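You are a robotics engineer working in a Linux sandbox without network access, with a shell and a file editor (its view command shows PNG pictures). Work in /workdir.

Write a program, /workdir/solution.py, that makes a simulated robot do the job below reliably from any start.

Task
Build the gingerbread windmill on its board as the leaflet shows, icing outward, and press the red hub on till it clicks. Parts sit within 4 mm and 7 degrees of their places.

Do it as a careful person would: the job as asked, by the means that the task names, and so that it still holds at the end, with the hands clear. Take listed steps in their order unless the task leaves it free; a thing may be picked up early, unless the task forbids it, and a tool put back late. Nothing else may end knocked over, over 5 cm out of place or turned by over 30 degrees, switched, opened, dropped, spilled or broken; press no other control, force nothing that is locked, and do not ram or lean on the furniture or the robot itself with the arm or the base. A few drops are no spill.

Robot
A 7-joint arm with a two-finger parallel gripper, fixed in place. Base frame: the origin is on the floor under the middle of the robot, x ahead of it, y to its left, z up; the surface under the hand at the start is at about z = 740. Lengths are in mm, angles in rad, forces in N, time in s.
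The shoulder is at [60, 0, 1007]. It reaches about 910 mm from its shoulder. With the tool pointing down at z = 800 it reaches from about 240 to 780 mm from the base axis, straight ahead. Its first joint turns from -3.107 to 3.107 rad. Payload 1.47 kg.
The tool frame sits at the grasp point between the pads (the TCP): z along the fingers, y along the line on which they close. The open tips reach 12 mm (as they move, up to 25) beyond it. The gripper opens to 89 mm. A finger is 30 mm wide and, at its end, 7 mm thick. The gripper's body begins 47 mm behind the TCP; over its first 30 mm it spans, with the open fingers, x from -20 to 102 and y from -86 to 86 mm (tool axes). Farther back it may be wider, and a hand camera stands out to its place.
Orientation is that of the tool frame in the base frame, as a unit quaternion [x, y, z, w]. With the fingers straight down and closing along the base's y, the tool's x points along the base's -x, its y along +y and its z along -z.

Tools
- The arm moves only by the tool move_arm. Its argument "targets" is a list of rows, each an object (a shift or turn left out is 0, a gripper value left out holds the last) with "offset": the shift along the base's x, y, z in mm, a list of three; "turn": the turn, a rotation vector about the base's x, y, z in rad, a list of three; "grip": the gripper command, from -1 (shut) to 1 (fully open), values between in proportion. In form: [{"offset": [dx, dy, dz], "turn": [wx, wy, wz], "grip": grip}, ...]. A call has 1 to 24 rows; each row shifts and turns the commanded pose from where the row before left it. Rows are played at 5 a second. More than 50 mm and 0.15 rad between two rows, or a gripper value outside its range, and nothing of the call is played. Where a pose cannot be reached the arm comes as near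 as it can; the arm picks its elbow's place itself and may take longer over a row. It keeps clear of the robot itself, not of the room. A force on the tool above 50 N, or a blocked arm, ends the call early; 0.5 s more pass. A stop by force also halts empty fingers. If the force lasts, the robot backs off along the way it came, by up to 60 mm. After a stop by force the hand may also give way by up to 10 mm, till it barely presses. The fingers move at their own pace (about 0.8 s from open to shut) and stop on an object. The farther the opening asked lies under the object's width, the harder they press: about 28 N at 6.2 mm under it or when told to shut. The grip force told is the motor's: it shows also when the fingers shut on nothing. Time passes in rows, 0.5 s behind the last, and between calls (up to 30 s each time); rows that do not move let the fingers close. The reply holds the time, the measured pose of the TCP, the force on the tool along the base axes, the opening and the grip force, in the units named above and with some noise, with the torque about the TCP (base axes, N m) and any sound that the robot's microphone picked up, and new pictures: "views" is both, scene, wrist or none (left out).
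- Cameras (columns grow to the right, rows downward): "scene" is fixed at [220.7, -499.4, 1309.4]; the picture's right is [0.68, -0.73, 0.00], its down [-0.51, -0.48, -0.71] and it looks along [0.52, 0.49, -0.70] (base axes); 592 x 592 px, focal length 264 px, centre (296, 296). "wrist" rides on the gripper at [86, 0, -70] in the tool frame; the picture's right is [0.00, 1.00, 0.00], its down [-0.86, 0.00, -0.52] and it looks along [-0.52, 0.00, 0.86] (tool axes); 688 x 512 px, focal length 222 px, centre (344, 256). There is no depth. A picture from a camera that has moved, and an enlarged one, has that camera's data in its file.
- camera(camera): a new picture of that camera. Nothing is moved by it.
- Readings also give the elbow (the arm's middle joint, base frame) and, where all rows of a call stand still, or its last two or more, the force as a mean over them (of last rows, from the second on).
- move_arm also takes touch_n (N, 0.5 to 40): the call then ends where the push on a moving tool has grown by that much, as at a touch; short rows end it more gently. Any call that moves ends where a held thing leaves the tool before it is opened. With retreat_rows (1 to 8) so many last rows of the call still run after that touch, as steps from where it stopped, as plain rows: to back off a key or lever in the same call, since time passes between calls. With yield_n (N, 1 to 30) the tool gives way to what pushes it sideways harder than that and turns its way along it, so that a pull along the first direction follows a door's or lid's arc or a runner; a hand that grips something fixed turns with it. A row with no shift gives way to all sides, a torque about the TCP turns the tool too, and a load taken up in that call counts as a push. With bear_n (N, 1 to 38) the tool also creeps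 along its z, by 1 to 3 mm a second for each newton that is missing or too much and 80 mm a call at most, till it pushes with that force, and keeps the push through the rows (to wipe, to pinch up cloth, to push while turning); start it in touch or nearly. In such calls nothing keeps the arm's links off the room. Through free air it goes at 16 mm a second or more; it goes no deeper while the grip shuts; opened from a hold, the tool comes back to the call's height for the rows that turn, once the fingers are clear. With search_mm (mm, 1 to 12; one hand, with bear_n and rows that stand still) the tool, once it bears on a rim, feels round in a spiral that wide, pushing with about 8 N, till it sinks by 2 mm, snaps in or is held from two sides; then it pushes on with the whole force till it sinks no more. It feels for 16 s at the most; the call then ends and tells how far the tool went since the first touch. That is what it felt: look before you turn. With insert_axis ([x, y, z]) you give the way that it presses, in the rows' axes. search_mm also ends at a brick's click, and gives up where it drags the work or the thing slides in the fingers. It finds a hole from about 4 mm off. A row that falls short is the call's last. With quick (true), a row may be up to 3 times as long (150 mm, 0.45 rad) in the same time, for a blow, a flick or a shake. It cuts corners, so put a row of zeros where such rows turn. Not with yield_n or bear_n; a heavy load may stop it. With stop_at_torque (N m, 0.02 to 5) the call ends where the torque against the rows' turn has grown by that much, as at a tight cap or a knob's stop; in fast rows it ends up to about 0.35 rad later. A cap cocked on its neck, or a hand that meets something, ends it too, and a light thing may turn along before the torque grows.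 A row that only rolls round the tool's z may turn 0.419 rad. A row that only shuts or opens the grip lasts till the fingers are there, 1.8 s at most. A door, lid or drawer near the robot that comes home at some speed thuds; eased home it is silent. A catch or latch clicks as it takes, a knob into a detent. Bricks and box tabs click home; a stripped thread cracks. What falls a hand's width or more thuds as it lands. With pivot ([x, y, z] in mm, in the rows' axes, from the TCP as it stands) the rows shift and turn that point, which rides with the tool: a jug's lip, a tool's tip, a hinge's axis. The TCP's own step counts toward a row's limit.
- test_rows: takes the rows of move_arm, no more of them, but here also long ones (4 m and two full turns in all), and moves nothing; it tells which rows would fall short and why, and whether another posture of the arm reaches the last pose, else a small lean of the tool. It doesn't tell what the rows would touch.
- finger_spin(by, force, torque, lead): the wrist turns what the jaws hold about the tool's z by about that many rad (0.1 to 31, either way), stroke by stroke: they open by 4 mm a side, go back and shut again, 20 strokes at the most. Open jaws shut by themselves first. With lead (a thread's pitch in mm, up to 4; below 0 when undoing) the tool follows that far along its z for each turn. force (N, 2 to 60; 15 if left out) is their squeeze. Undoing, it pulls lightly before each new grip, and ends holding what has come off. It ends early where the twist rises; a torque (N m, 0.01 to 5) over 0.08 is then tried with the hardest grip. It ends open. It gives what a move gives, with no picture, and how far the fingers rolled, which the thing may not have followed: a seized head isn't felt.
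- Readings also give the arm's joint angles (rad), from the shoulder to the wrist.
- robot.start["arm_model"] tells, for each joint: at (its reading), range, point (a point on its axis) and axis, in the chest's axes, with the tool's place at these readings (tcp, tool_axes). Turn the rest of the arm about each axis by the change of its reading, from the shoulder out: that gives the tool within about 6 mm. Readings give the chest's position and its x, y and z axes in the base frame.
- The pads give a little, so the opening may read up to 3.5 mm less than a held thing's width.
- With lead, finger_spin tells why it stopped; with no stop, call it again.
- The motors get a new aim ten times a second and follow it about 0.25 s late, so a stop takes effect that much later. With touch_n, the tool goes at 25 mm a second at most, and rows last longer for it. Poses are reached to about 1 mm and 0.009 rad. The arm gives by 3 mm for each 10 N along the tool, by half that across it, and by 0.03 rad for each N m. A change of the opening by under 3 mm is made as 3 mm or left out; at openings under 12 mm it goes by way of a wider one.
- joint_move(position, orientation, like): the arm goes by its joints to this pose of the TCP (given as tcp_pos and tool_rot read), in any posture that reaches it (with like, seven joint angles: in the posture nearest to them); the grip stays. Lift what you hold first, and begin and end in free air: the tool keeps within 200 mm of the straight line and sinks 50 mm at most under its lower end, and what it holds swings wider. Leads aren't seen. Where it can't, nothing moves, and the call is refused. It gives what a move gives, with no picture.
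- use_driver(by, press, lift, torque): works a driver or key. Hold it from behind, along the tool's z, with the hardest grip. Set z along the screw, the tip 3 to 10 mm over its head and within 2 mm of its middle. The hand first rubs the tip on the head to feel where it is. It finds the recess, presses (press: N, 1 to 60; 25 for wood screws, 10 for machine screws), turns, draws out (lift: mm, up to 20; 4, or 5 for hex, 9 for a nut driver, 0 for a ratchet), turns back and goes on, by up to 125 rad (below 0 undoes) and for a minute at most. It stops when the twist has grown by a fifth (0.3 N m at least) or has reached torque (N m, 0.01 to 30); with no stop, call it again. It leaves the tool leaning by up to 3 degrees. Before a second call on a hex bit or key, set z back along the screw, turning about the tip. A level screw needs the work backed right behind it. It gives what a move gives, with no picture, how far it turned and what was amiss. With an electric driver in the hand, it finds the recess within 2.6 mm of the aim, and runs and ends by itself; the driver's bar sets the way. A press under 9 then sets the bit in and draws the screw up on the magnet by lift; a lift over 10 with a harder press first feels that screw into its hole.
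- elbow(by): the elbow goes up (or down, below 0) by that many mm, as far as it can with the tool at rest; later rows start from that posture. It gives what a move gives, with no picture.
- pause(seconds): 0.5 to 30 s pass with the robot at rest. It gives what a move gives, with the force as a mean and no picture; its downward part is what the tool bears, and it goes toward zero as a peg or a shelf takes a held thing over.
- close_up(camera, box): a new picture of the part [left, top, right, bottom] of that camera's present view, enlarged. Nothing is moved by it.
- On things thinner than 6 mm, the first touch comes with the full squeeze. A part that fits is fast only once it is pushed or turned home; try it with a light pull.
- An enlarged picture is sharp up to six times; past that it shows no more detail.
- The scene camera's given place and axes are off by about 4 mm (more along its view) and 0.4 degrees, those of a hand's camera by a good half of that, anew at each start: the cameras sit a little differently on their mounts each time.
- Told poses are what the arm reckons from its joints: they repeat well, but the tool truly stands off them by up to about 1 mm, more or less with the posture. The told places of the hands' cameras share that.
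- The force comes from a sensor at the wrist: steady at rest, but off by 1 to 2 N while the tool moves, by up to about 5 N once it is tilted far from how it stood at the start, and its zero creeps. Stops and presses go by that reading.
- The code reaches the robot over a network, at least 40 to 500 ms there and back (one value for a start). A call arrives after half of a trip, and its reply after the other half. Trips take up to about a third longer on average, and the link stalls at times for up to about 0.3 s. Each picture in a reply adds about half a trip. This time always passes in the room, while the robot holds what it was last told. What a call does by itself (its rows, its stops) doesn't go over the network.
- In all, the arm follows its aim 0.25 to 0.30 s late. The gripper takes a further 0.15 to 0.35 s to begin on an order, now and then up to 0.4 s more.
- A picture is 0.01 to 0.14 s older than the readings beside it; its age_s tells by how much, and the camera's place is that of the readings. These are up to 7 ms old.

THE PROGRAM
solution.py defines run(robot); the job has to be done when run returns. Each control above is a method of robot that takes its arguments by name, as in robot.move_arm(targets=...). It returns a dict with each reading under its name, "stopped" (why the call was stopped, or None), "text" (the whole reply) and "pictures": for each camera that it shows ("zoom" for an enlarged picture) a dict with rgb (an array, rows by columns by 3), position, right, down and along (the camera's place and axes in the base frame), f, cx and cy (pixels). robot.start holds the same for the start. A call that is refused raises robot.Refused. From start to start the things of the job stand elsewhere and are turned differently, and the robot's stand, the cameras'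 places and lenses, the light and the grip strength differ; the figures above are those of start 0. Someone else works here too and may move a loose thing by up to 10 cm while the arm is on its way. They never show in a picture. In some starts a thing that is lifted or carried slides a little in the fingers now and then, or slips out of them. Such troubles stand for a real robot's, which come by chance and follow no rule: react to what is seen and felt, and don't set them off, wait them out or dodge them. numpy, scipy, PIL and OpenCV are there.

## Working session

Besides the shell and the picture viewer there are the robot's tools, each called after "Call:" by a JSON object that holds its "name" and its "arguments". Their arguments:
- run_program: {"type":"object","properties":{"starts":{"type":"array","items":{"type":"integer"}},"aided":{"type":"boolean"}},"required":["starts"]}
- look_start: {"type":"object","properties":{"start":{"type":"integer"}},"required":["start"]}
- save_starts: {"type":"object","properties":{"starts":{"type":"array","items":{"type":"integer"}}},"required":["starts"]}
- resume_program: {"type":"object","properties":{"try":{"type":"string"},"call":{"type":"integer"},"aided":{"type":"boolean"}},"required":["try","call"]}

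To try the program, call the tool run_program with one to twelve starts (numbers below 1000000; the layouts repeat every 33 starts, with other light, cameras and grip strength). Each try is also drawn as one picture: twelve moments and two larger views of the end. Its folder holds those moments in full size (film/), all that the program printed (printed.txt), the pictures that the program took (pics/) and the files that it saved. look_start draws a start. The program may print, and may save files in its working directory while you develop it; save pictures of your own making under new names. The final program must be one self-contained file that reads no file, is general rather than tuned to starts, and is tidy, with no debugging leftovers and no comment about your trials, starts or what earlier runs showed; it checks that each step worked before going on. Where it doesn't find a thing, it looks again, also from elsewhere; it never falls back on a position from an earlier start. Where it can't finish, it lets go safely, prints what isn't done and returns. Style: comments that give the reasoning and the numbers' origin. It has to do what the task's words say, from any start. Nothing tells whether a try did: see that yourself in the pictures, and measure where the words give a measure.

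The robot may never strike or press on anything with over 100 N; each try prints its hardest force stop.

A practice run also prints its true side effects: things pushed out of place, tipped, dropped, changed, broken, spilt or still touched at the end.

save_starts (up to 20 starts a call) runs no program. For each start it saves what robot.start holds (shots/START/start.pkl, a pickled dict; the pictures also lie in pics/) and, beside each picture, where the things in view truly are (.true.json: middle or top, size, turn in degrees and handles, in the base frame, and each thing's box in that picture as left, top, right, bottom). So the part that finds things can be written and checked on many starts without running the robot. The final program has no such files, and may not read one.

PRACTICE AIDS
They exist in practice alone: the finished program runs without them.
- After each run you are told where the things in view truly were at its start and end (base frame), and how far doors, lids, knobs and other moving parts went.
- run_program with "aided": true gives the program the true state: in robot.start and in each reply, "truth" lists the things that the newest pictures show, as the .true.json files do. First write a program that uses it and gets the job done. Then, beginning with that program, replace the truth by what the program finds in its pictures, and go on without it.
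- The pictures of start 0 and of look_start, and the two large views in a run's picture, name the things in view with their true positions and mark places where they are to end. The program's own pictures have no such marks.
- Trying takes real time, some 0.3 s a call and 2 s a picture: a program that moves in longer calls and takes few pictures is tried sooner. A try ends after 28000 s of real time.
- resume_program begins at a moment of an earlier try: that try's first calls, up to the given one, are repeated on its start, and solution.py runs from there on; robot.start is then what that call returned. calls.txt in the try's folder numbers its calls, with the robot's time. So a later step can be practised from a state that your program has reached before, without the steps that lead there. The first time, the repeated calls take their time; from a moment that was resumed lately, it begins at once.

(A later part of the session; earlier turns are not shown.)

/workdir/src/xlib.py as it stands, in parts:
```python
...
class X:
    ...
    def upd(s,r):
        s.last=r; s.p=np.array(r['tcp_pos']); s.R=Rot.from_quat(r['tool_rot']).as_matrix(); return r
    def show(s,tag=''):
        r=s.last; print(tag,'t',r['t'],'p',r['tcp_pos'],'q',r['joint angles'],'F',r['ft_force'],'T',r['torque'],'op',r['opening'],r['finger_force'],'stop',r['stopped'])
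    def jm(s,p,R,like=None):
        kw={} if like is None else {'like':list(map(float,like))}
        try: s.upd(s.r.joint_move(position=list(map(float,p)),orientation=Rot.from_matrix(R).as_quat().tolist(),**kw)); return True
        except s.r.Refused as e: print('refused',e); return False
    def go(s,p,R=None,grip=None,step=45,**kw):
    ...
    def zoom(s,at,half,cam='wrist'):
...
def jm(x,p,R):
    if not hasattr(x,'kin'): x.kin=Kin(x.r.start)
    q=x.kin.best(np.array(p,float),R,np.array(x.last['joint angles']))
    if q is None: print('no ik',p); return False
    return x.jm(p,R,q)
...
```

Call:
{"name": "run_program", "arguments": {"starts": [0]}}

```text
start 0: the program ran to its end; ended at 69 s after 78 calls; force stops 0; side effects: none; picture: runs/006_start0/film.png
truly, at the start (base frame, mm): iced windmill board middle [455.0, 43.0, 750.0], turned 91.0 degrees; gingerbread wall middle [473.0, 494.0, 798.0], turned -90.0 degrees; gingerbread gable middle [557.0, 508.0, 823.0], turned -90.0 degrees; gingerbread roof middle [473.0, 344.0, 785.0], turned -90.0 degrees; forked gingerbread tree middle [387.0, 519.0, 784.0], turned -90.0 degrees; pointed gingerbread tree middle [388.0, 419.0, 794.0], turned -90.0 degrees; gingerbread fence middle [388.0, 319.0, 769.0], turned -90.0 degrees; marzipan sack middle [680.0, 412.0, 759.0], turned -41.0 degrees; gingerbread wall middle [610.0, -320.0, 798.0], turned -114.0 degrees; gingerbread gable middle [546.0, -461.0, 823.0], turned -114.0 degrees; gingerbread roof middle [469.0, -426.0, 785.0], turned -114.0 degrees; forked gingerbread tree middle [530.0, -290.0, 784.0], turned -114.0 degrees; pointed gingerbread tree middle [383.0, -410.0, 794.0], turned -114.0 degrees; gingerbread fence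 middle [314.0, -367.0, 769.0], turned -114.0 degrees; marzipan sack middle [255.0, 220.0, 759.0], turned -117.0 degrees; gingerbread sail cross middle [558.0, 342.0, 822.0], turned -90.0 degrees
truly, at the end (base frame, mm): iced windmill board middle [455.0, 43.0, 750.0], turned 91.0 degrees; gingerbread gable middle [557.0, 508.0, 823.0], turned -90.0 degrees; marzipan sack middle [680.0, 412.0, 759.0], turned -41.0 degrees; gingerbread wall middle [610.0, -320.0, 798.0], turned -114.0 degrees; gingerbread gable middle [546.0, -461.0, 823.0], turned -114.0 degrees; gingerbread roof middle [469.0, -426.0, 785.0], turned -114.0 degrees; forked gingerbread tree middle [530.0, -290.0, 784.0], turned -114.0 degrees; pointed gingerbread tree middle [383.0, -410.0, 794.0], turned -114.0 degrees; gingerbread fence middle [314.0, -367.0, 769.0], turned -114.0 degrees; marzipan sack middle [255.0, 220.0, 759.0], turned -117.0 degrees; gingerbread sail cross middle [558.0, 342.0, 822.0], turned -90.0 degrees; liquorice axle middle [440.0, -205.0, 766.0], turned -114.0 degrees; striped ridge stick middle [413.0, -269.0, 760.0], turned -114.0 degrees; red hub sweet middle [343.0, -303.0, 764.0], turned -114.0 degrees; biscuit drying board middle [462.0, -337.0, 752.0], turned -114.0 degrees
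board180 t 1.9 p [409.6, 42.9, 903.5] q [0.154, -0.302, -0.033, 2.538, -0.009, 0.923, -3.012] F [-0.1, 0.0, -0.1] T [0.01, -0.03, 0.0] op 88.8 0.0 stop None
board90 t 5.8 p [455.4, 88.5, 903.7] q [0.117, -0.136, 0.093, 2.384, 0.04, 0.888, -1.384] F [-0.3, 0.1, 0.0] T [-0.01, -0.04, 0.0] op 88.8 0.1 stop None
board-90 t 11.2 p [455.0, -1.8, 903.7] q [-0.014, -0.166, 0.016, 2.414, -0.014, 0.894, 1.578] F [-0.3, 0.2, 0.0] T [-0.02, -0.06, 0.0] op 88.8 0.1 stop None
board0 t 14.2 p [445.1, 43.7, 909.7] q [0.08, -0.421, 0.047, 2.765, -0.061, 0.429, 0.176] F [-0.5, 0.0, -0.4] T [0.0, -0.08, -0.01] op 88.8 0.0 stop None
board135 t 18.1 p [400.6, 98.3, 901.0] q [0.379, -0.351, -0.026, 2.613, -0.209, 0.822, -1.868] F [-0.1, 0.1, 0.0] T [-0.01, -0.03, 0.0] op 88.8 0.0 stop None
board-45 t 22.8 p [477.5, 20.5, 906.8] q [0.028, -0.141, 0.052, 2.396, -0.098, 0.819, 0.929] F [-0.3, 0.1, -0.4] T [-0.01, -0.05, 0.0] op 88.8 0.0 stop None
A180 t 27.4 p [381.9, 430.0, 932.0] q [0.906, 0.155, 0.11, 2.012, -0.361, 0.85, -1.906] F [-0.2, 0.3, -0.2] T [-0.04, -0.04, -0.02] op 88.8 0.0 stop None
A180 t 31.4 p [290.2, 420.4, 931.9] q [0.988, -0.009, 0.195, 2.206, -0.405, 0.857, -1.705] F [-0.1, 0.0, -0.2] T [0.0, -0.03, 0.0] op 88.8 0.0 stop None
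A120 t 35.2 p [441.5, 486.0, 935.4] q [0.983, 0.6, -0.037, 1.292, -0.126, 1.319, -1.11] F [-0.1, 0.2, -0.3] T [-0.04, -0.02, -0.01] op 88.8 0.0 stop None
A-100 t 42.7 p [460.2, 351.5, 933.0] q [0.749, 0.12, -0.082, 2.054, 0.241, 0.799, 2.257] F [-0.1, 0.2, -0.3] T [0.0, -0.03, 0.0] op 88.8 0.0 stop None
A-20 t 46.9 p [486.9, 425.7, 949.9] q [0.888, 0.408, -0.051, 1.58, -0.183, 1.091, 1.272] F [-0.3, 0.0, -0.5] T [0.0, -0.06, 0.0] op 88.8 0.1 stop None
B150 t 51.9 p [330.2, -218.8, 880.4] q [-1.094, -0.478, 0.442, 2.798, 0.435, 0.583, 2.649] F [-0.6, 0.0, -0.5] T [-0.03, -0.1, 0.01] op 88.8 0.0 stop None
B66 t 58.1 p [410.6, -193.2, 880.6] q [-0.487, -0.103, 0.089, 2.433, -0.316, 0.838, -1.335] F [-0.3, 0.0, -0.4] T [-0.02, -0.03, 0.0] op 88.8 0.0 stop None
B-114 t 62.5 p [364.5, -295.0, 881.9] q [-0.703, 0.009, -0.131, 2.285, 0.185, 0.92, 1.038] F [-0.4, 0.4, -0.1] T [-0.06, -0.06, -0.03] op 88.8 0.0 stop None
B100 t 68.5 p [389.5, -277.0, 883.4] q [-0.866, 0.264, 0.042, 1.944, 0.239, 1.328, -2.667] F [-0.1, 0.0, -0.2] T [0.01, -0.02, -0.01] op 88.8 0.1 stop None
```

```bash
cd /workdir; ls runs/006_start0; cat > vis.py <<'E'
import pickle,numpy as np,cv2
from PIL import Image
def load(f): return {n:P for n,P,*_ in pickle.load(open(f,'rb'))}
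def proj(P,X):
    v=(np.asarray(X,float)-P['position'])@np.array([P['right'],P['down'],P['along']]).T
    return np.stack([P['f']*v[...,0]/v[...,2]+P['cx'],P['f']*v[...,1]/v[...,2]+P['cy']],-1)
def rect(P,o,ex,ey,xr,yr,s,grid=10):
    xs=np.arange(xr[0],xr[1],1/s); ys=np.arange(yr[1],yr[0],-1/s)
    X=np.array(o,float)+xs[None,:,None]*np.array(ex,float)+ys[:,None,None]*np.array(ey,float)
    uv=(proj(P,X)-.5).astype(np.float32)
    im=cv2.remap(P['rgb'],uv[...,0],uv[...,1],cv2.INTER_CUBIC)
    if grid:
        g=im.copy()
        for x in range(int(np.ceil(xr[0]/grid))*grid,int(xr[1]),grid):
            c=int(round((x-xr[0])*s)); cv2.line(g,(c,0),(c,im.shape[0]),(0,255,255),1); cv2.putText(im,str(x),(c+2,12),0,.4,(255,255,0),1);cv2.putText(g,str(x),(c+2,12),0,.4,(255,255,0),1)
        for y in range(int(np.ceil(yr[0]/grid))*grid,int(yr[1]),grid):
            c=int(round((yr[1]-y)*s)); cv2.line(g,(0,c),(im.shape[1],c),(0,255,255),1); cv2.putText(im,str(y),(2,c-2),0,.4,(255,255,0),1);cv2.putText(g,str(y),(2,c-2),0,.4,(255,255,0),1)
        im=cv2.addWeighted(im,.7,g,.3,0)
    return im
def mont(ims,cols,out,scale=1):
    w=max(i.shape[1] for i in ims); h=max(i.shape[0] for i in ims)
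    M=np.zeros((h*((len(ims)+cols-1)//cols),w*cols,3),np.uint8)
    for k,im in enumerate(ims): M[(k//cols)*h:(k//cols)*h+im.shape[0],(k%cols)*w:(k%cols)*w+im.shape[1]]=im
    if scale!=1: M=cv2.resize(M,None,fx=scale,fy=scale,interpolation=cv2.INTER_AREA)
    Image.fromarray(M).save(out)
E
python3 - <<'E'
from vis import *
import glob
f=glob.glob('runs/006_start0/**/L.pkl',recursive=True); print(f)
L=load(f[0]); print(list(L))
mont([L[k]['rgb'][::-1,::-1] for k in ('axle_150','axle_66','axle_-114','hub_150','hub_66','hub_-114')],3,'v/a.png',.9)
mont([L[k]['rgb'][::-1,::-1] for k in ('boardc_180','boardt_180','boardf_180','boardc_90','boardt_90','boardf_90')],3,'v/b.png',.9)
E
```

```text
L.pkl
calls.txt
film
film.png
pics
printed.txt
solution.py
['runs/006_start0/L.pkl']
['board_180', 'boardc_180', 'boardt_180', 'boardf_180', 'board_90', 'boardc_90', 'boardt_90', 'boardf_90', 'board_-90', 'boardc_-90', 'board_0', 'boardc_0', 'board_135', 'boardc_135', 'board_-45', 'boardc_-45', 'wall_180_473', 'gable_180_473', 'roof_180_473', 'fork_180_473', 'point_180_473', 'fence_180_473', 'sail_180_473', 'wall_180_400', 'gable_180_400', 'roof_180_400', 'fork_180_400', 'point_180_400', 'fence_180_400', 'sail_180_400', 'wall_120_473', 'gable_120_473', 'roof_120_473', 'fork_120_473', 'point_120_473', 'fence_120_473', 'sail_120_473', 'wall_-100_473', 'gable_-100_473', 'roof_-100_473', 'fork_-100_473', 'point_-100_473', 'fence_-100_473', 'sail_-100_473', 'wall_-20_473', 'gable_-20_473', 'roof_-20_473', 'fork_-20_473', 'point_-20_473', 'fence_-20_473', 'sail_-20_473', 'axle_150', 'candy_150', 'hub_150', 'axle_66', 'candy_66', 'hub_66', 'axle_-114', 'candy_-114', 'hub_-114', 'axle_100', 'candy_100', 'hub_100']
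```

View /workdir/v/a.png

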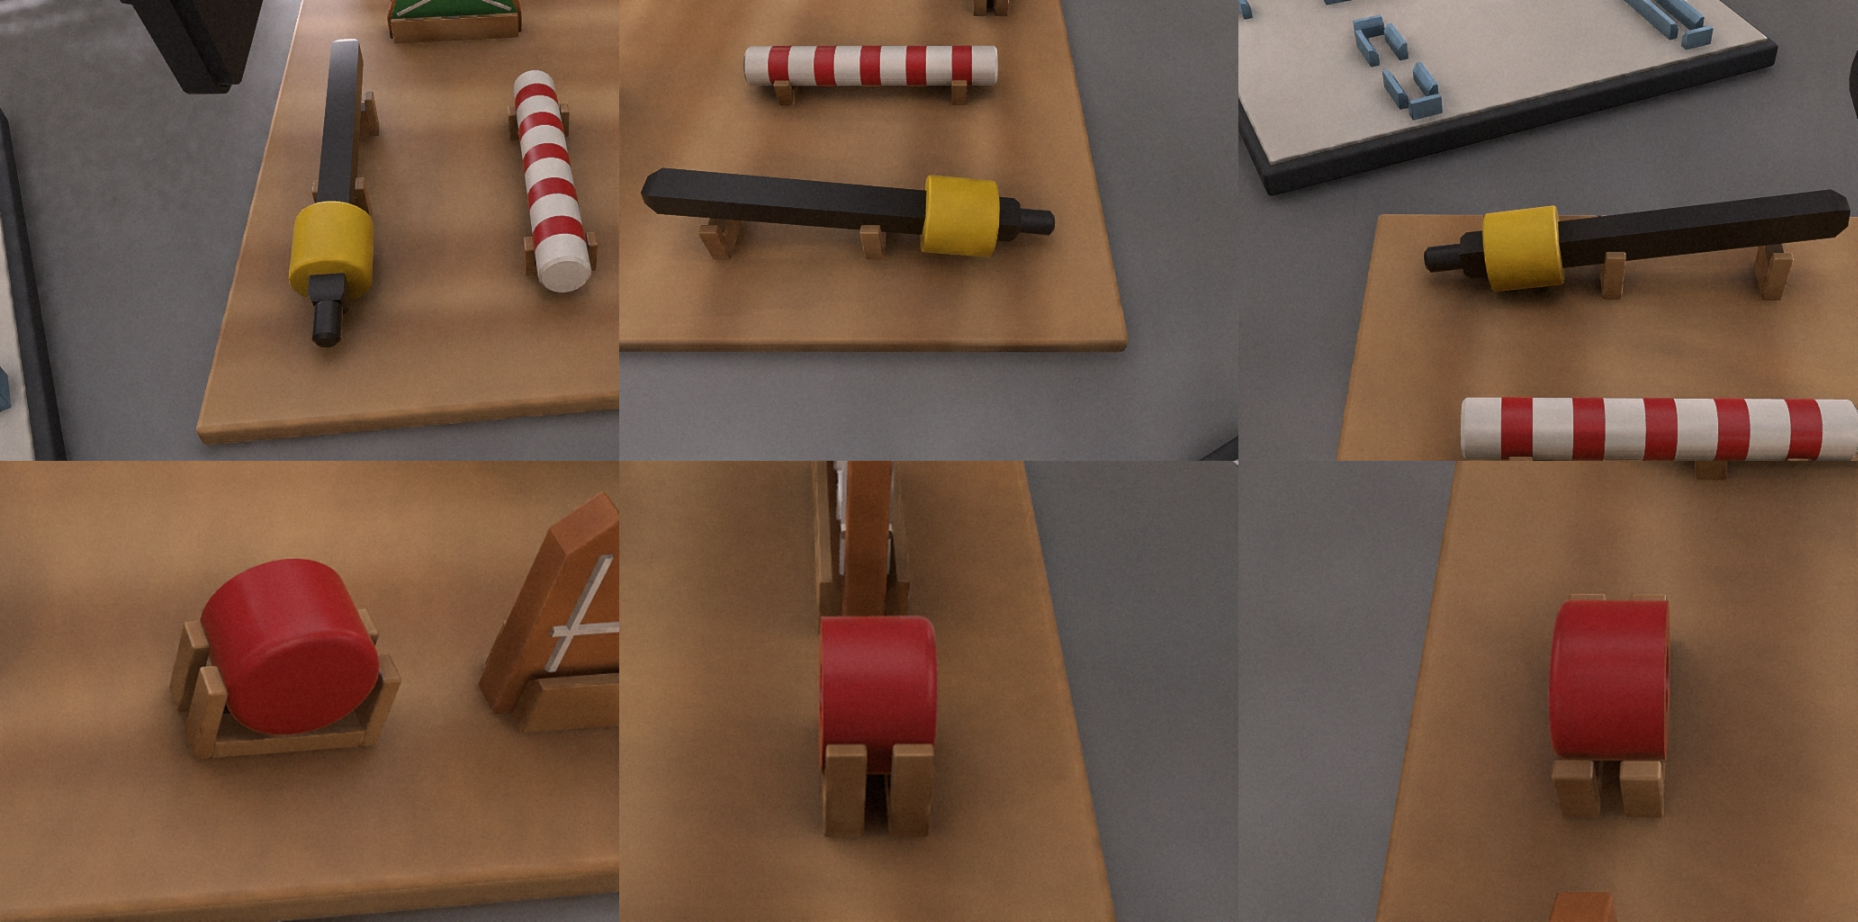

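View /workdir/v/b.png

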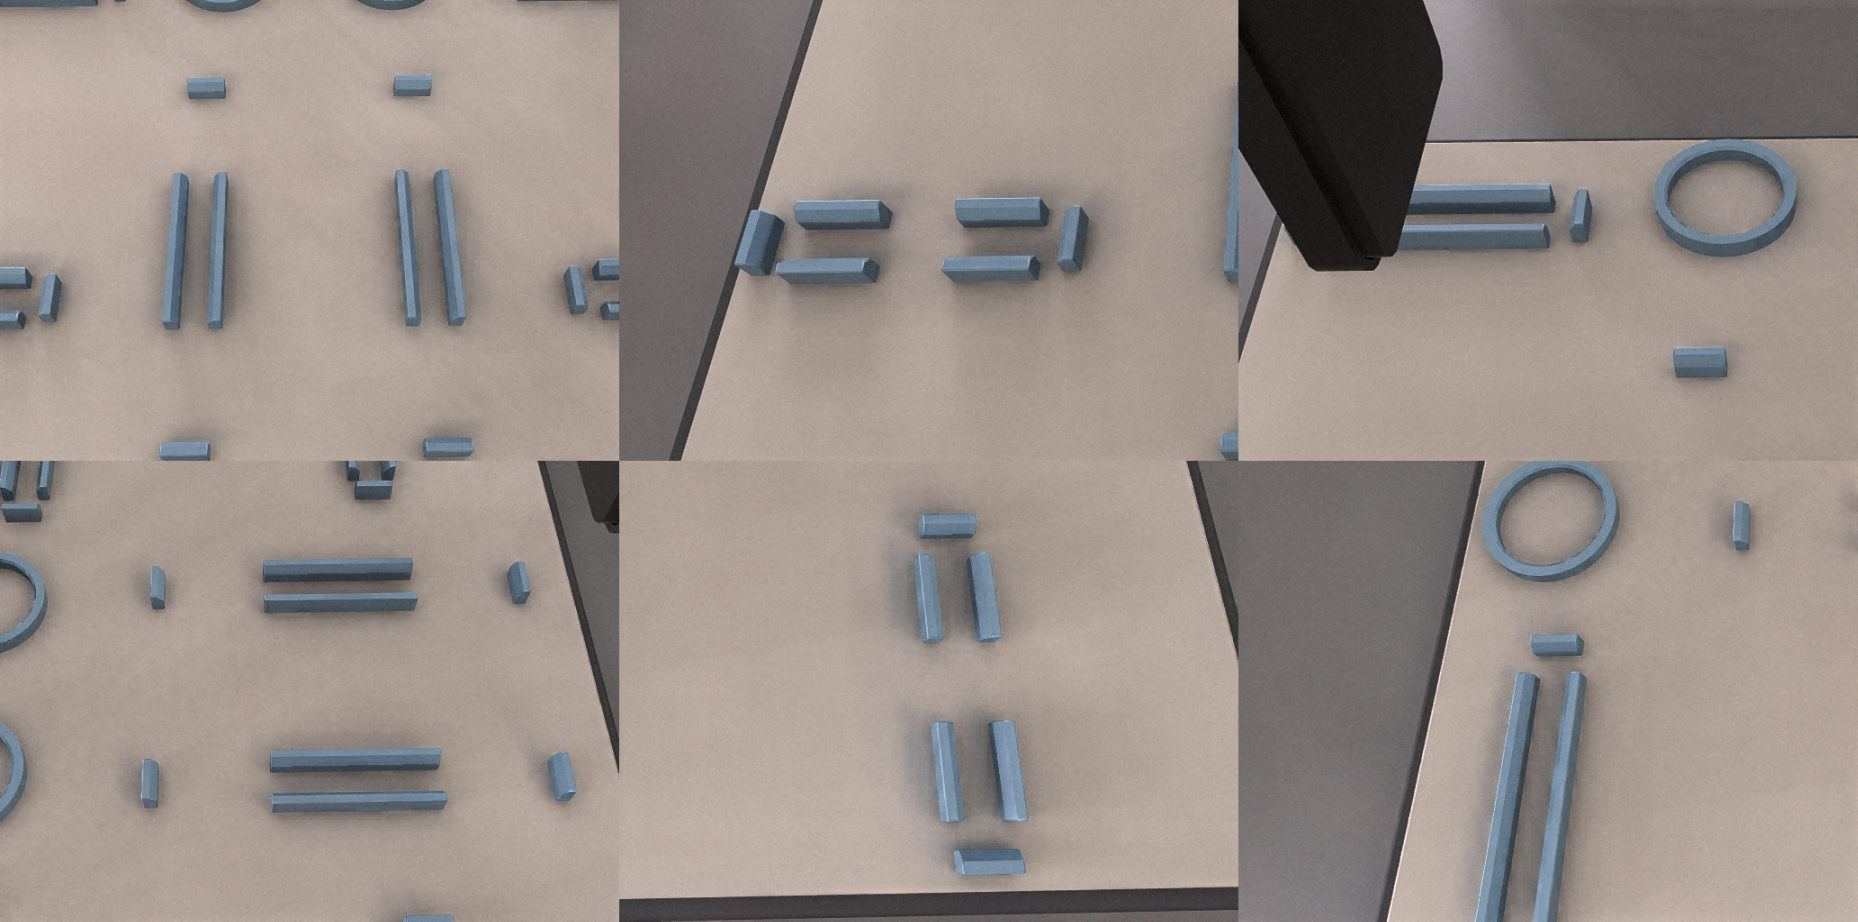

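```bash
cd /workdir; python3 - <<'E'
from vis import *
L=load('runs/006_start0/L.pkl')
parts={'wall':([473,494],60,105),'gable':([557,508],75,155),'roof':([473,344],55,80),'fork':([387,519],40,80),'point':([388,419],40,100),'fence':([388,319],40,50),'sail':([558,342],80,155)}
def r(n,v,s,side=-1):
    c,w,h=parts[n]; return rect(L[n+'_'+v],[c[0]+3.5*side,c[1],748],[0,side,0],[0,0,1],(-w,w),(-3,h),s)
mont([r('gable','180_473',5.5),r('sail','180_473',5.5)],2,'v/a.png')
mont([r('wall','180_473',5),r('roof','180_473',5),r('fork','180_400',5),r('point','180_400',5),r('fence','180_400',7),L['roof_-20_473']['rgb'][:,50:-50]],3,'v/b.png')
E
```

```text
(no output)
```

View /workdir/v/a.png

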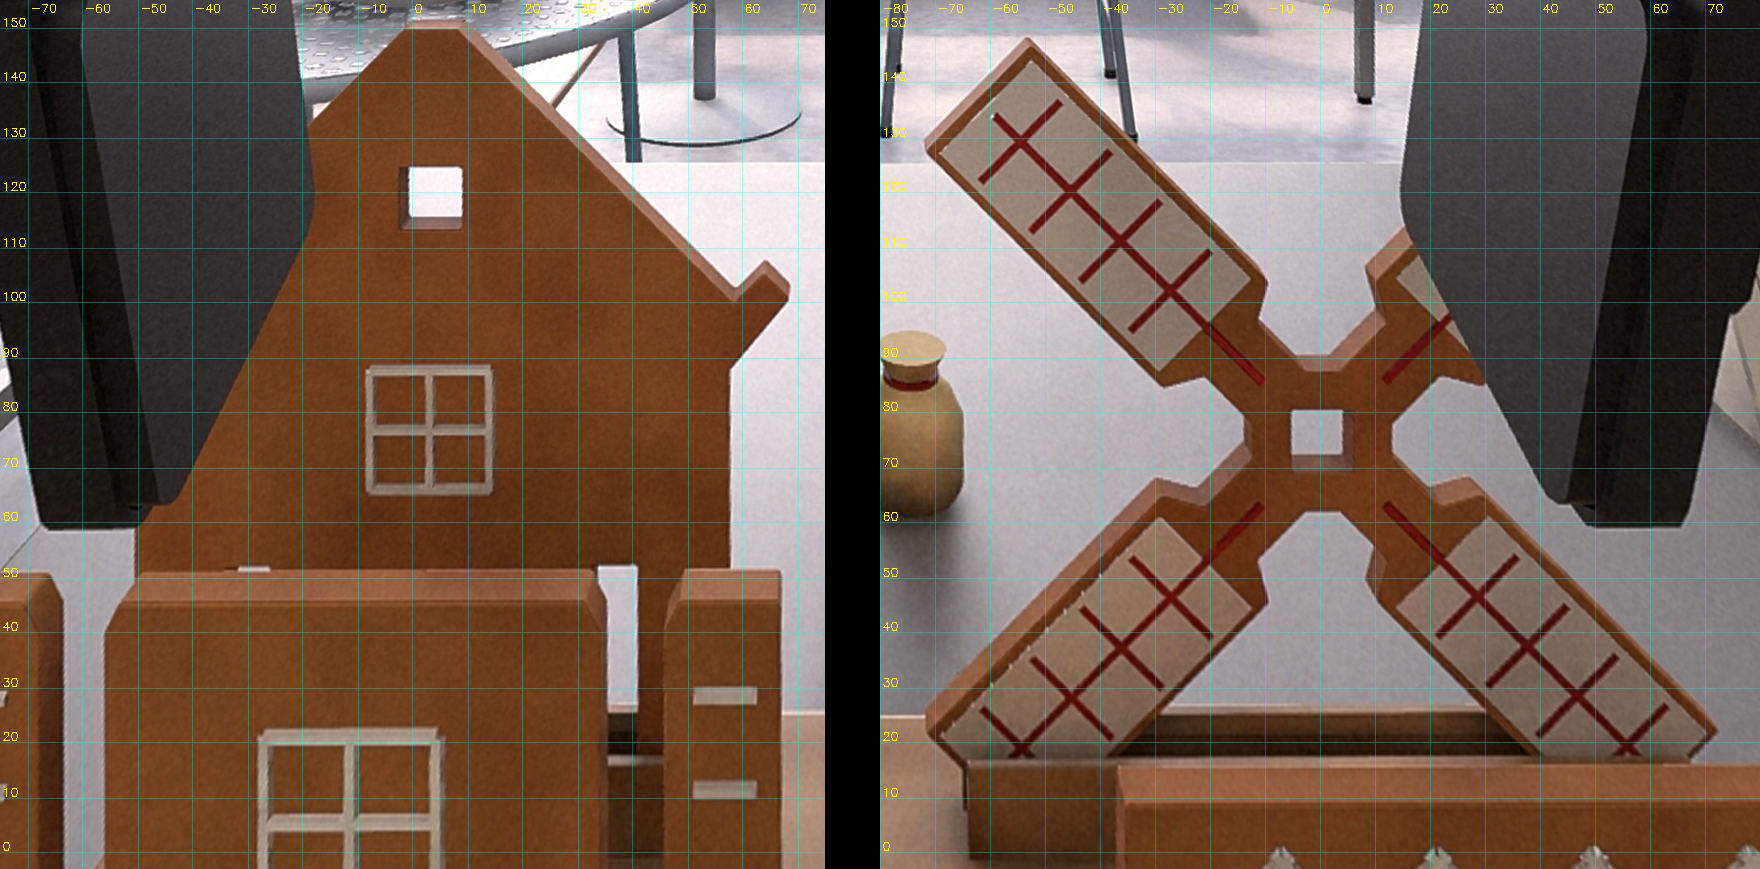

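View /workdir/v/b.png

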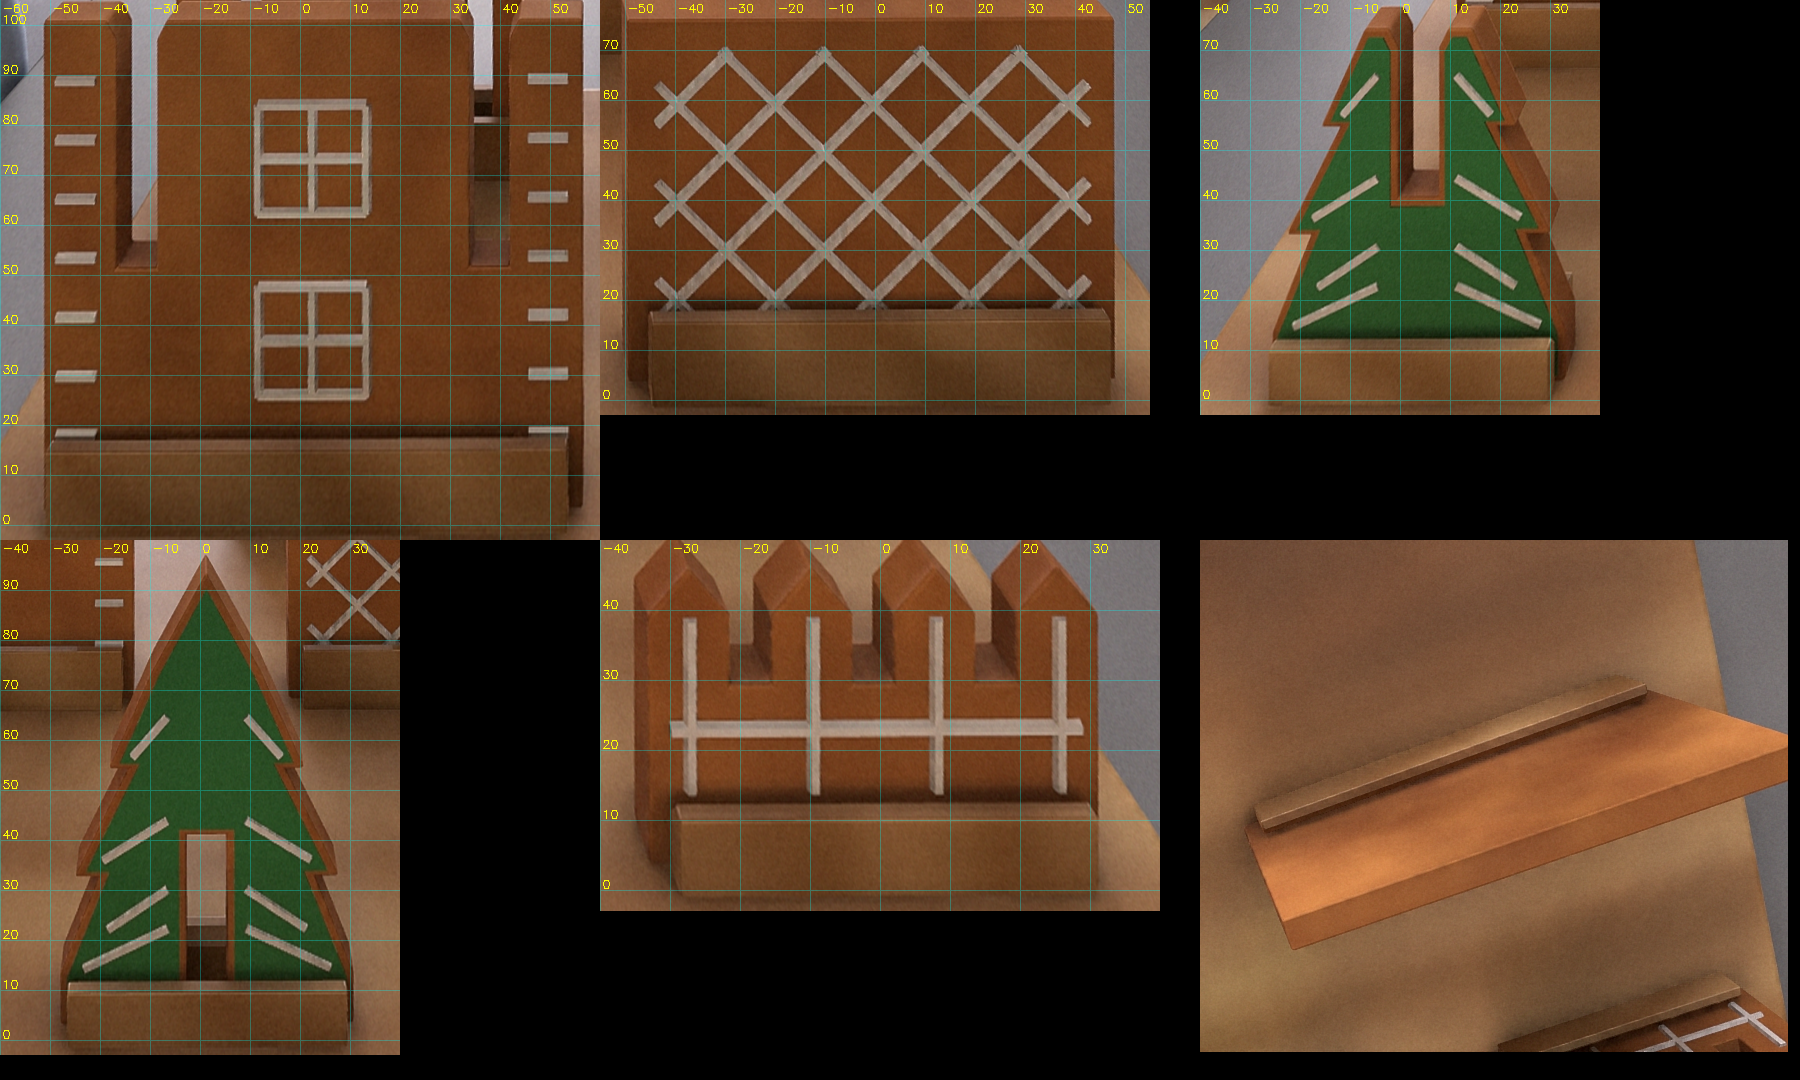

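```bash
cd /workdir; python3 - <<'E'
from vis import *
L=load('runs/006_start0/L.pkl')
a=np.radians(91); ex=[np.cos(a),np.sin(a),0]; ey=[-np.sin(a),np.cos(a),0]
im=rect(L['board_0'],[455,43,752],ex,ey,(-160,160),(-120,120),5.5)
Image.fromarray(im).save('v/a.png')
E
```

```text
(no output)
```

View /workdir/v/a.png

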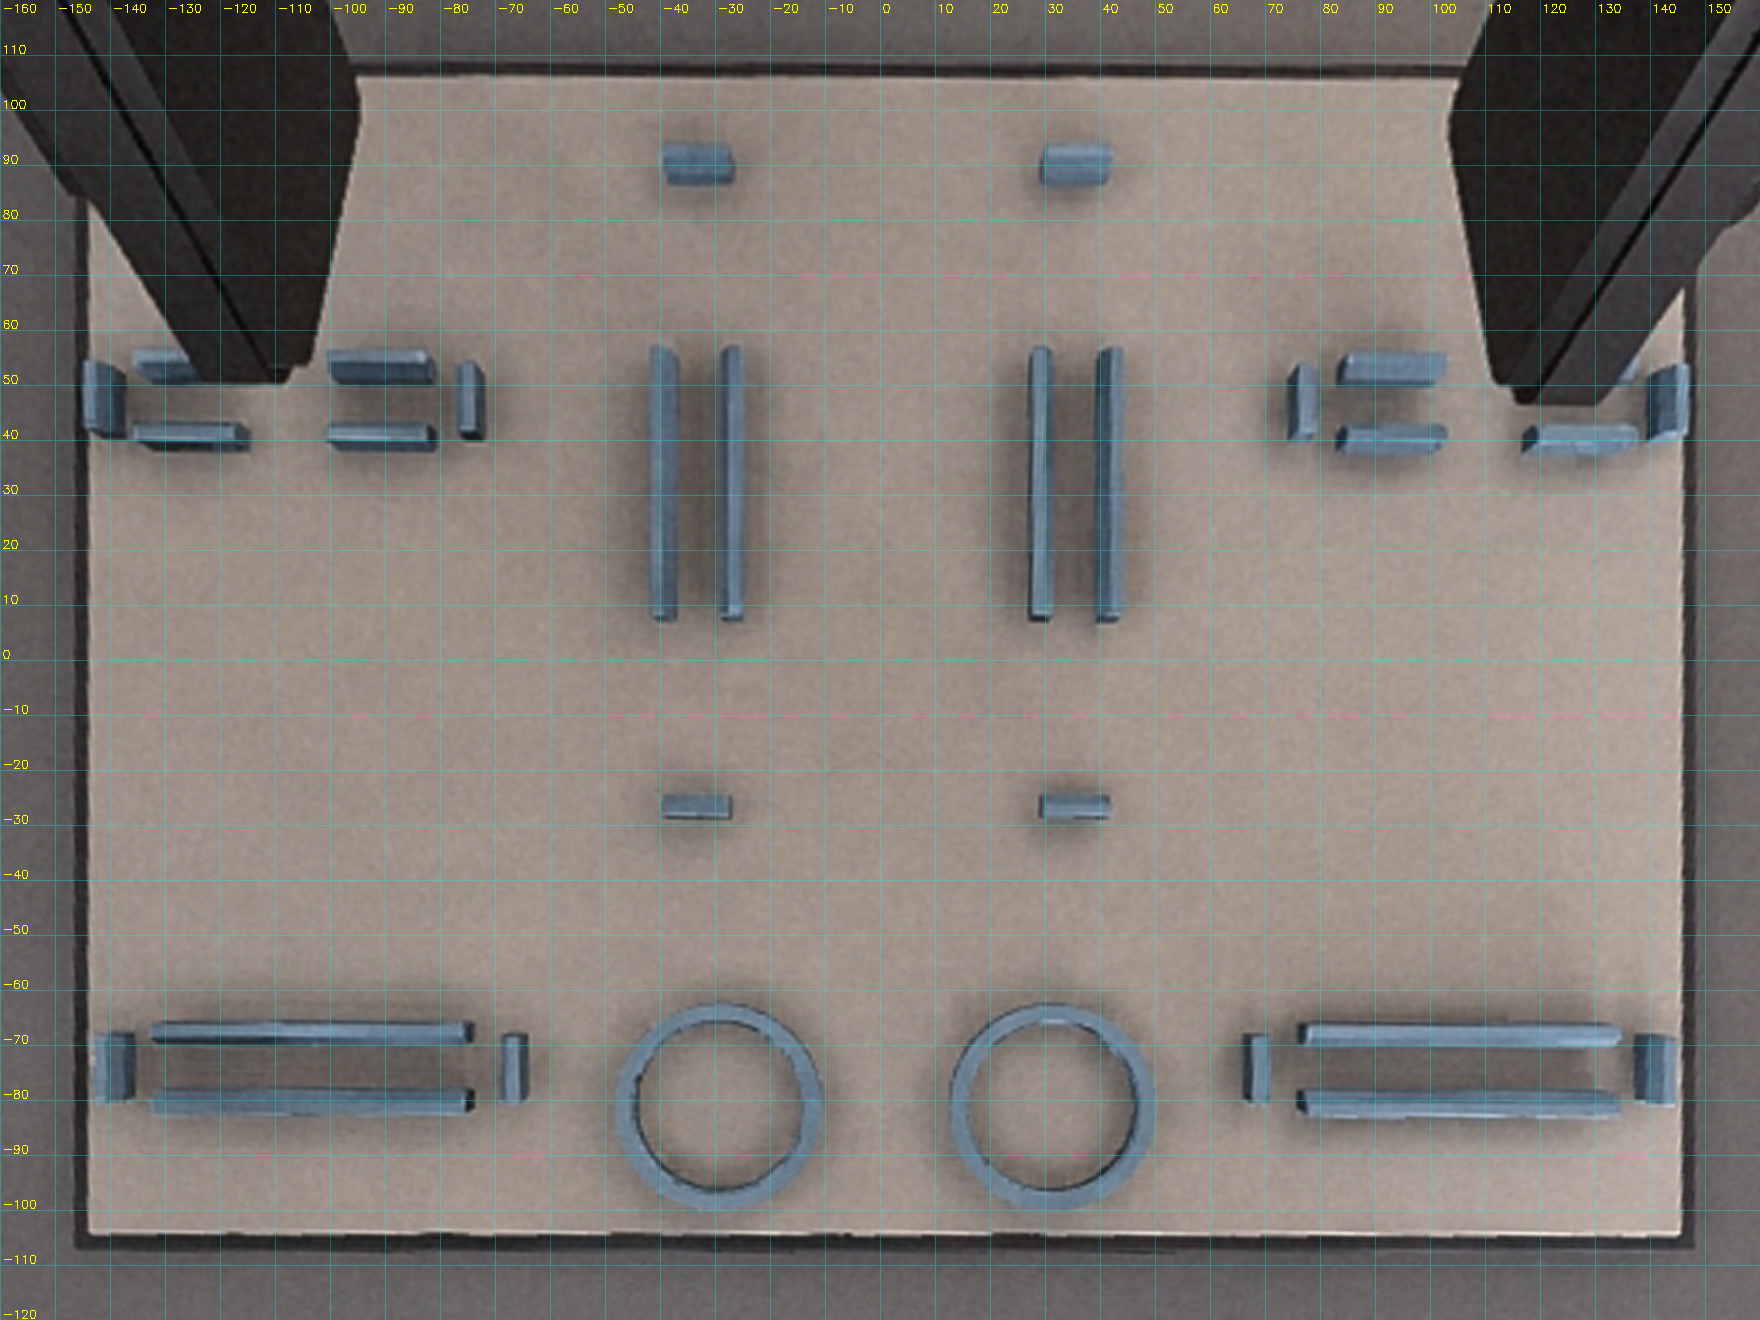

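```bash
cd /workdir; cat >> src/xlib.py <<'E'
def down(yaw):
    "tool down, tool x at yaw (deg)"
    a=np.radians(yaw); X_=np.array([np.cos(a),np.sin(a),0]); Z=np.array([0,0,-1.]); return np.stack([X_,np.cross(Z,X_),Z],1)
def grip(x,g,n=1): return x.upd(x.r.move_arm(targets=[{'grip':g}]*n))
E
cat > src/e1.py <<'E'
def run(robot):
    x=X(robot)
    L=[]
    def shot(name,at,half,cam='wrist'):
        P=x.zoom(at,half,cam); L.append((name,dict(P),x.p.copy(),x.R.copy(),x.last['joint angles'],x.last['opening']))
    def full(name):
        P=robot.camera(camera='wrist')['pictures']['wrist']; L.append((name,dict(P),x.p.copy(),x.R.copy(),x.last['joint angles'],x.last['opening']))
    S=np.array([560,-180,1230.])
    jm(x,S,down(43)); x.show()
    for g in (1,0,-.55,-.84):
        grip(x,g,3); x.show(f'g{g}'); shot(f'gy{g}',S+[0,0,50],100,'scene'); full(f'gw{g}')
    shot('gybig',S+[0,0,150],220,'scene')
    jm(x,S,down(-47)); x.show()
    shot('gx',S+[0,0,50],120,'scene'); shot('gxbig',S+[0,0,150],220,'scene')
    parts={'wall':([473,494],100,65),'gable':([557,508],150,90),'roof':([473,344],74,60),'fork':([387,519],72,50),'point':([388,419],92,60),'fence':([388,319],43,45),'sail':([558,342+55],140,95)}
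    for n,(c,h,half) in parts.items():
        G=np.array([c[0],c[1],748+h+5.])
        grip(x,-.4)
        jm(x,[c[0],c[1],1080],down(-90))
        x.go(G+[0,0,30],down(-90)); x.go(G,down(-90),step=10); x.show(n+' at')
        grip(x,-1,3); x.show('shut')
        x.go(G+[0,0,30],step=10); x.go([c[0],c[1],1080]); x.show('up')
        full(n+'_hand'); shot(n+'_handz',x.p+[0,0,-25],75)
        S=np.array([520,-220,1200.])
        for yaw in (-47,133):
            jm(x,S,down(yaw))
            shot(f'{n}_{yaw}',S-[0,0,h/2+5]+(x.R[:,0]*55 if n=='sail' else 0),half,'scene')
        jm(x,[c[0],c[1],1080],down(-90))
        x.go(G+[0,0,25],down(-90)); x.go(G+[0,0,-2],down(-90),step=5,touch_n=3); x.show('back')
        grip(x,-.4,2); x.go([c[0],c[1],1080],down(-90))
    pickle.dump(L,open('L.pkl','wb'))
E
cat src/xlib.py src/e1.py > solution.py
```

```text
(no output)
```

Call:
{"name": "run_program", "arguments": {"starts": [0]}}

```text
start 0: the program ran to its end; ended at 248 s after 138 calls; force stops 0; side effects: none; picture: runs/007_start0/film.png
truly, at the start (base frame, mm): iced windmill board middle [455.0, 43.0, 750.0], turned 91.0 degrees; gingerbread wall middle [473.0, 494.0, 798.0], turned -90.0 degrees; gingerbread gable middle [557.0, 508.0, 823.0], turned -90.0 degrees; gingerbread roof middle [473.0, 344.0, 785.0], turned -90.0 degrees; forked gingerbread tree middle [387.0, 519.0, 784.0], turned -90.0 degrees; pointed gingerbread tree middle [388.0, 419.0, 794.0], turned -90.0 degrees; gingerbread fence middle [388.0, 319.0, 769.0], turned -90.0 degrees; marzipan sack middle [680.0, 412.0, 759.0], turned -41.0 degrees; gingerbread wall middle [610.0, -320.0, 798.0], turned -114.0 degrees; gingerbread gable middle [546.0, -461.0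, 823.0], turned -114.0 degrees; gingerbread roof middle [469.0, -426.0, 785.0], turned -114.0 degrees; forked gingerbread tree middle [530.0, -290.0, 784.0], turned -114.0 degrees; pointed gingerbread tree middle [383.0, -410.0, 794.0], turned -114.0 degrees; gingerbread fence middle [314.0, -367.0, 769.0], turned -114.0 degrees; marzipan sack middle [255.0, 220.0, 759.0], turned -117.0 degrees; gingerbread sail cross middle [558.0, 342.0, 822.0], turned -90.0 degrees
truly, at the end (base frame, mm): iced windmill board middle [455.0, 43.0, 750.0], turned 91.0 degrees; gingerbread wall middle [473.0, 494.0, 798.0], turned -90.0 degrees; gingerbread gable middle [558.0, 508.0, 823.0], turned -90.0 degrees; gingerbread roof middle [473.0, 344.0, 785.0], turned -90.0 degrees; forked gingerbread tree middle [387.0, 519.0, 784.0], turned -90.0 degrees; pointed gingerbread tree middle [388.0, 419.0, 794.0], turned -90.0 degrees; gingerbread fence middle [389.0, 320.0, 769.0], turned -90.0 degrees; marzipan sack middle [680.0, 412.0, 759.0], turned -41.0 degrees; gingerbread wall middle [610.0, -320.0, 798.0], turned -114.0 degrees; gingerbread gable middle [546.0, -461.0, 823.0], turned -114.0 degrees; gingerbread roof middle [469.0, -426.0, 785.0], turned -114.0 degrees; forked gingerbread tree middle [530.0, -290.0, 784.0], turned -114.0 degrees; pointed gingerbread tree middle [383.0, -410.0, 794.0], turned -114.0 degrees; gingerbread fence middle [314.0, -367.0, 769.0], turned -114.0 degrees; marzipan sack middle [255.0, 220.0, 759.0], turned -117.0 degrees; gingerbread sail cross middle [558.0, 341.0, 822.0], turned -90.0 degrees
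002, 1.658, 2.583] F [-0.7, 0.4, -0.9] T [-0.06, -0.11, 0.01] op 6.3 28.1 stop None
back t 142.4 p [387.3, 519.2, 825.1] q [1.012, 0.634, -0.005, 1.569, 0.003, 0.939, 2.576] F [-0.3, 0.2, 0.4] T [0.01, -0.05, 0.0] op 6.3 28.1 stop stopped in row 6: the force on the tool changed by as much as was asked; the commanded pose now lies on the row's line, as far along as the tool got
point at t 151.6 p [387.0, 419.0, 844.2] q [0.925, 0.351, -0.017, 1.96, 0.005, 0.831, 2.473] F [-0.6, 0.4, -0.3] T [-0.05, -0.08, 0.02] op 26.6 0.2 stop None
shut t 153.5 p [387.1, 419.0, 844.3] q [0.927, 0.351, -0.019, 1.96, 0.007, 0.831, 2.482] F [-0.3, 0.2, -0.3] T [-0.02, -0.05, 0.0] op 6.3 27.7 stop None
up t 156.8 p [387.3, 419.4, 1079.3] q [0.913, 0.192, -0.005, 1.482, 0.0, 1.47, 2.485] F [-0.4, -0.2, -0.9] T [0.03, -0.06, 0.0] op 6.3 27.3 stop None
back t 176.0 p [387.8, 418.3, 852.9] q [0.869, 0.337, 0.04, 1.953, -0.019, 0.852, 2.491] F [-0.3, -0.1, -0.9] T [0.0, -0.04, -0.01] op 6.3 28.0 stop stopped in row 6: the force on the tool changed by as much as was asked; the commanded pose now lies on the row's line, as far along as the tool got
fence at t 185.3 p [387.6, 318.7, 796.0] q [0.744, 0.244, 0.028, 2.285, -0.014, 0.616, 2.353] F [-0.4, 0.2, -0.1] T [-0.04, -0.06, 0.0] op 26.6 0.0 stop None
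shut t 187.3 p [387.7, 318.8, 796.3] q [0.744, 0.243, 0.028, 2.285, -0.014, 0.616, 2.353] F [-0.4, 0.2, -0.1] T [-0.03, -0.05, 0.0] op 5.9 27.5 stop None
up t 190.6 p [387.4, 319.0, 1079.1] q [0.716, -0.075, 0.056, 1.803, 0.002, 1.414, 2.34] F [-0.6, 0.1, -1.0] T [-0.03, -0.09, 0.01] op 5.9 27.2 stop None
back t 210.0 p [388.4, 319.3, 796.1] q [0.761, 0.243, 0.01, 2.286, -0.005, 0.609, 2.342] F [-0.7, 0.0, 0.1] T [-0.02, -0.1, 0.0] op 5.9 27.6 stop stopped in row 6: the force on the tool changed by as much as was asked; the commanded pose now lies on the row's line, as far along as the tool got
sail at t 220.2 p [558.1, 397.3, 893.0] q [0.674, 0.639, 0.0, 1.36, 0.0, 1.14, 2.246] F [-0.4, 0.1, 0.2] T [-0.02, -0.05, 0.0] op 26.6 0.0 stop None
shut t 222.4 p [558.1, 397.3, 893.0] q [0.674, 0.637, 0.0, 1.361, 0.0, 1.14, 2.246] F [-0.2, 0.2, 0.1] T [-0.02, -0.05, 0.0] op 6.3 27.7 stop None
up t 225.5 p [557.5, 396.7, 1080.5] q [0.674, 0.771, -0.007, 0.588, 0.007, 1.784, 2.244] F [-0.4, 0.3, -0.9] T [0.0, -0.06, 0.01] op 6.3 27.8 stop None
back t 244.3 p [558.5, 397.3, 893.3] q [0.679, 0.644, -0.009, 1.349, 0.003, 1.15, 2.241] F [-0.9, -0.2, 1.0] T [0.02, -0.02, 0.01] op 6.3 27.2 stop None
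```

```bash
cd /workdir; ls runs; cut -c1-150 runs/007_start0/printed.txt | head -22; python3 - <<'E'
from vis import *
A=pickle.load(open('runs/007_start0/L.pkl','rb')); D={a[0]:a for a in A}
ims=[]
for k in ('gy1','gy0','gy-0.55','gy-0.84'):
    n,P,p,R,q,op=D[k]; ims.append(rect(P,p,R[:,1],-R[:,2],(-90,90),(-40,130),3.4))
n,P,p,R,q,op=D['gx']; ims.append(rect(P,p,R[:,0],-R[:,2],(-70,110),(-40,130),3.4))
n,P,p,R,q,op=D['gxbig']; ims.append(rect(P,p,R[:,0],-R[:,2],(-160,160),(-40,280),1.8,20))
mont(ims,3,'v/a.png')
E
```

```text
003_start0
004_start0
005_start0
006_start0
007_start0
no ik [ 560. -180. 1230.]
 t 0.0 p [363.5, 161.9, 1072.1] q [1.0, -0.504, -0.391, 2.173, -0.187, 1.443, -2.464] F [0.0, 0.0, 0.0] T [0.0, 0.0, 0.0] op 88.8 0.0 stop None
g1 t 1.4 p [363.5, 161.7, 1072.1] q [1.0, -0.504, -0.391, 2.173, -0.187, 1.443, -2.464] F [0.1, 0.0, 0.0] T [0.0, 0.01, 0.0] op 88.8 0.1 stop None
g0 t 4.0 p [363.5, 161.8, 1072.1] q [1.0, -0.504, -0.391, 2.173, -0.187, 1.443, -2.464] F [-0.1, 0.1, -0.1] T [-0.01, -0.02, 0.0] op 44.8 0.1 stop Non
g-0.55 t 6.4 p [363.5, 161.8, 1072.1] q [1.0, -0.504, -0.391, 2.173, -0.187, 1.443, -2.464] F [0.0, 0.0, 0.1] T [0.0, 0.0, 0.0] op 19.6 0.1 stop None
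g-0.84 t 8.9 p [363.5, 161.7, 1072.1] q [1.0, -0.504, -0.391, 2.173, -0.187, 1.443, -2.464] F [0.0, 0.0, 0.0] T [0.0, -0.01, 0.0] op 7.8 0.1 stop None
no ik [ 560. -180. 1230.]
 t 8.9 p [363.5, 161.7, 1072.1] q [1.0, -0.504, -0.391, 2.173, -0.187, 1.443, -2.464] F [0.0, 0.0, 0.0] T [0.0, -0.01, 0.0] op 7.8 0.1 stop None
no ik [473, 494, 1080]
wall at t 16.6 p [457.5, 437.4, 912.3] q [3.063, -1.114, -1.625, 1.522, -1.112, 1.539, -3.019] F [-0.2, -0.3, 0.4] T [0.07, -0.04, -0.01] op 26.3 0.0 
shut t 18.6 p [457.7, 437.2, 913.1] q [3.063, -1.112, -1.625, 1.522, -1.112, 1.541, -3.019] F [-0.3, 0.0, 0.0] T [0.01, -0.06, 0.0] op 0.0 22.7 stop N
up t 20.4 p [458.3, 438.1, 913.7] q [3.067, -1.14, -1.599, 1.511, -1.14, 1.566, -3.012] F [-0.5, -0.1, -0.2] T [0.02, -0.09, -0.01] op 0.0 22.9 stop N
no ik [473, 494, 1080]
back t 36.7 p [475.2, 430.0, 904.2] q [3.053, -1.318, -1.454, 1.501, -1.332, 1.689, -3.06] F [-0.4, 0.1, -0.2] T [0.0, -0.06, 0.0] op 0.0 23.0 stop No
no ik [557, 508, 1080]
gable at t 42.3 p [475.7, 431.1, 908.0] q [3.063, -1.328, -1.435, 1.487, -1.346, 1.71, -3.058] F [-0.4, 0.1, -0.2] T [-0.01, -0.06, 0.01] op 26.6 0.0 
shut t 44.2 p [475.7, 431.1, 908.1] q [3.063, -1.328, -1.435, 1.489, -1.346, 1.71, -3.067] F [-0.1, -0.1, -0.2] T [0.02, -0.03, 0.0] op 0.0 22.6 stop 
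up t 46.1 p [477.0, 432.2, 911.1] q [3.063, -1.325, -1.433, 1.485, -1.347, 1.707, -3.06] F [-0.3, -0.2, -0.4] T [0.03, -0.05, 0.0] op 0.0 22.9 stop No
no ik [557, 508, 1080]
back t 65.4 p [548.6, 383.1, 974.1] q [-0.01, 1.412, 1.984, 1.211, -1.569, 2.009, -3.056] F [-0.3, 0.3, -0.1] T [-0.06, -0.05, 0.01] op 0.0 22.6 stop 
roof at t 80.0 p [473.0, 344.3, 827.1] q [0.651, 0.396, 0.047, 1.948, -0.03, 0.796, 2.286] F [-0.2, 0.1, -0.1] T [-0.02, -0.03, -0.01] op 26.6 0.0 sto
shut t 82.7 p [473.1, 344.5, 827.2] q [0.651, 0.396, 0.047, 1.946, -0.03, 0.796, 2.286] F [-0.7, -0.3, 1.8] T [0.07, -0.01, 0.01] op 5.9 26.8 stop Non
```

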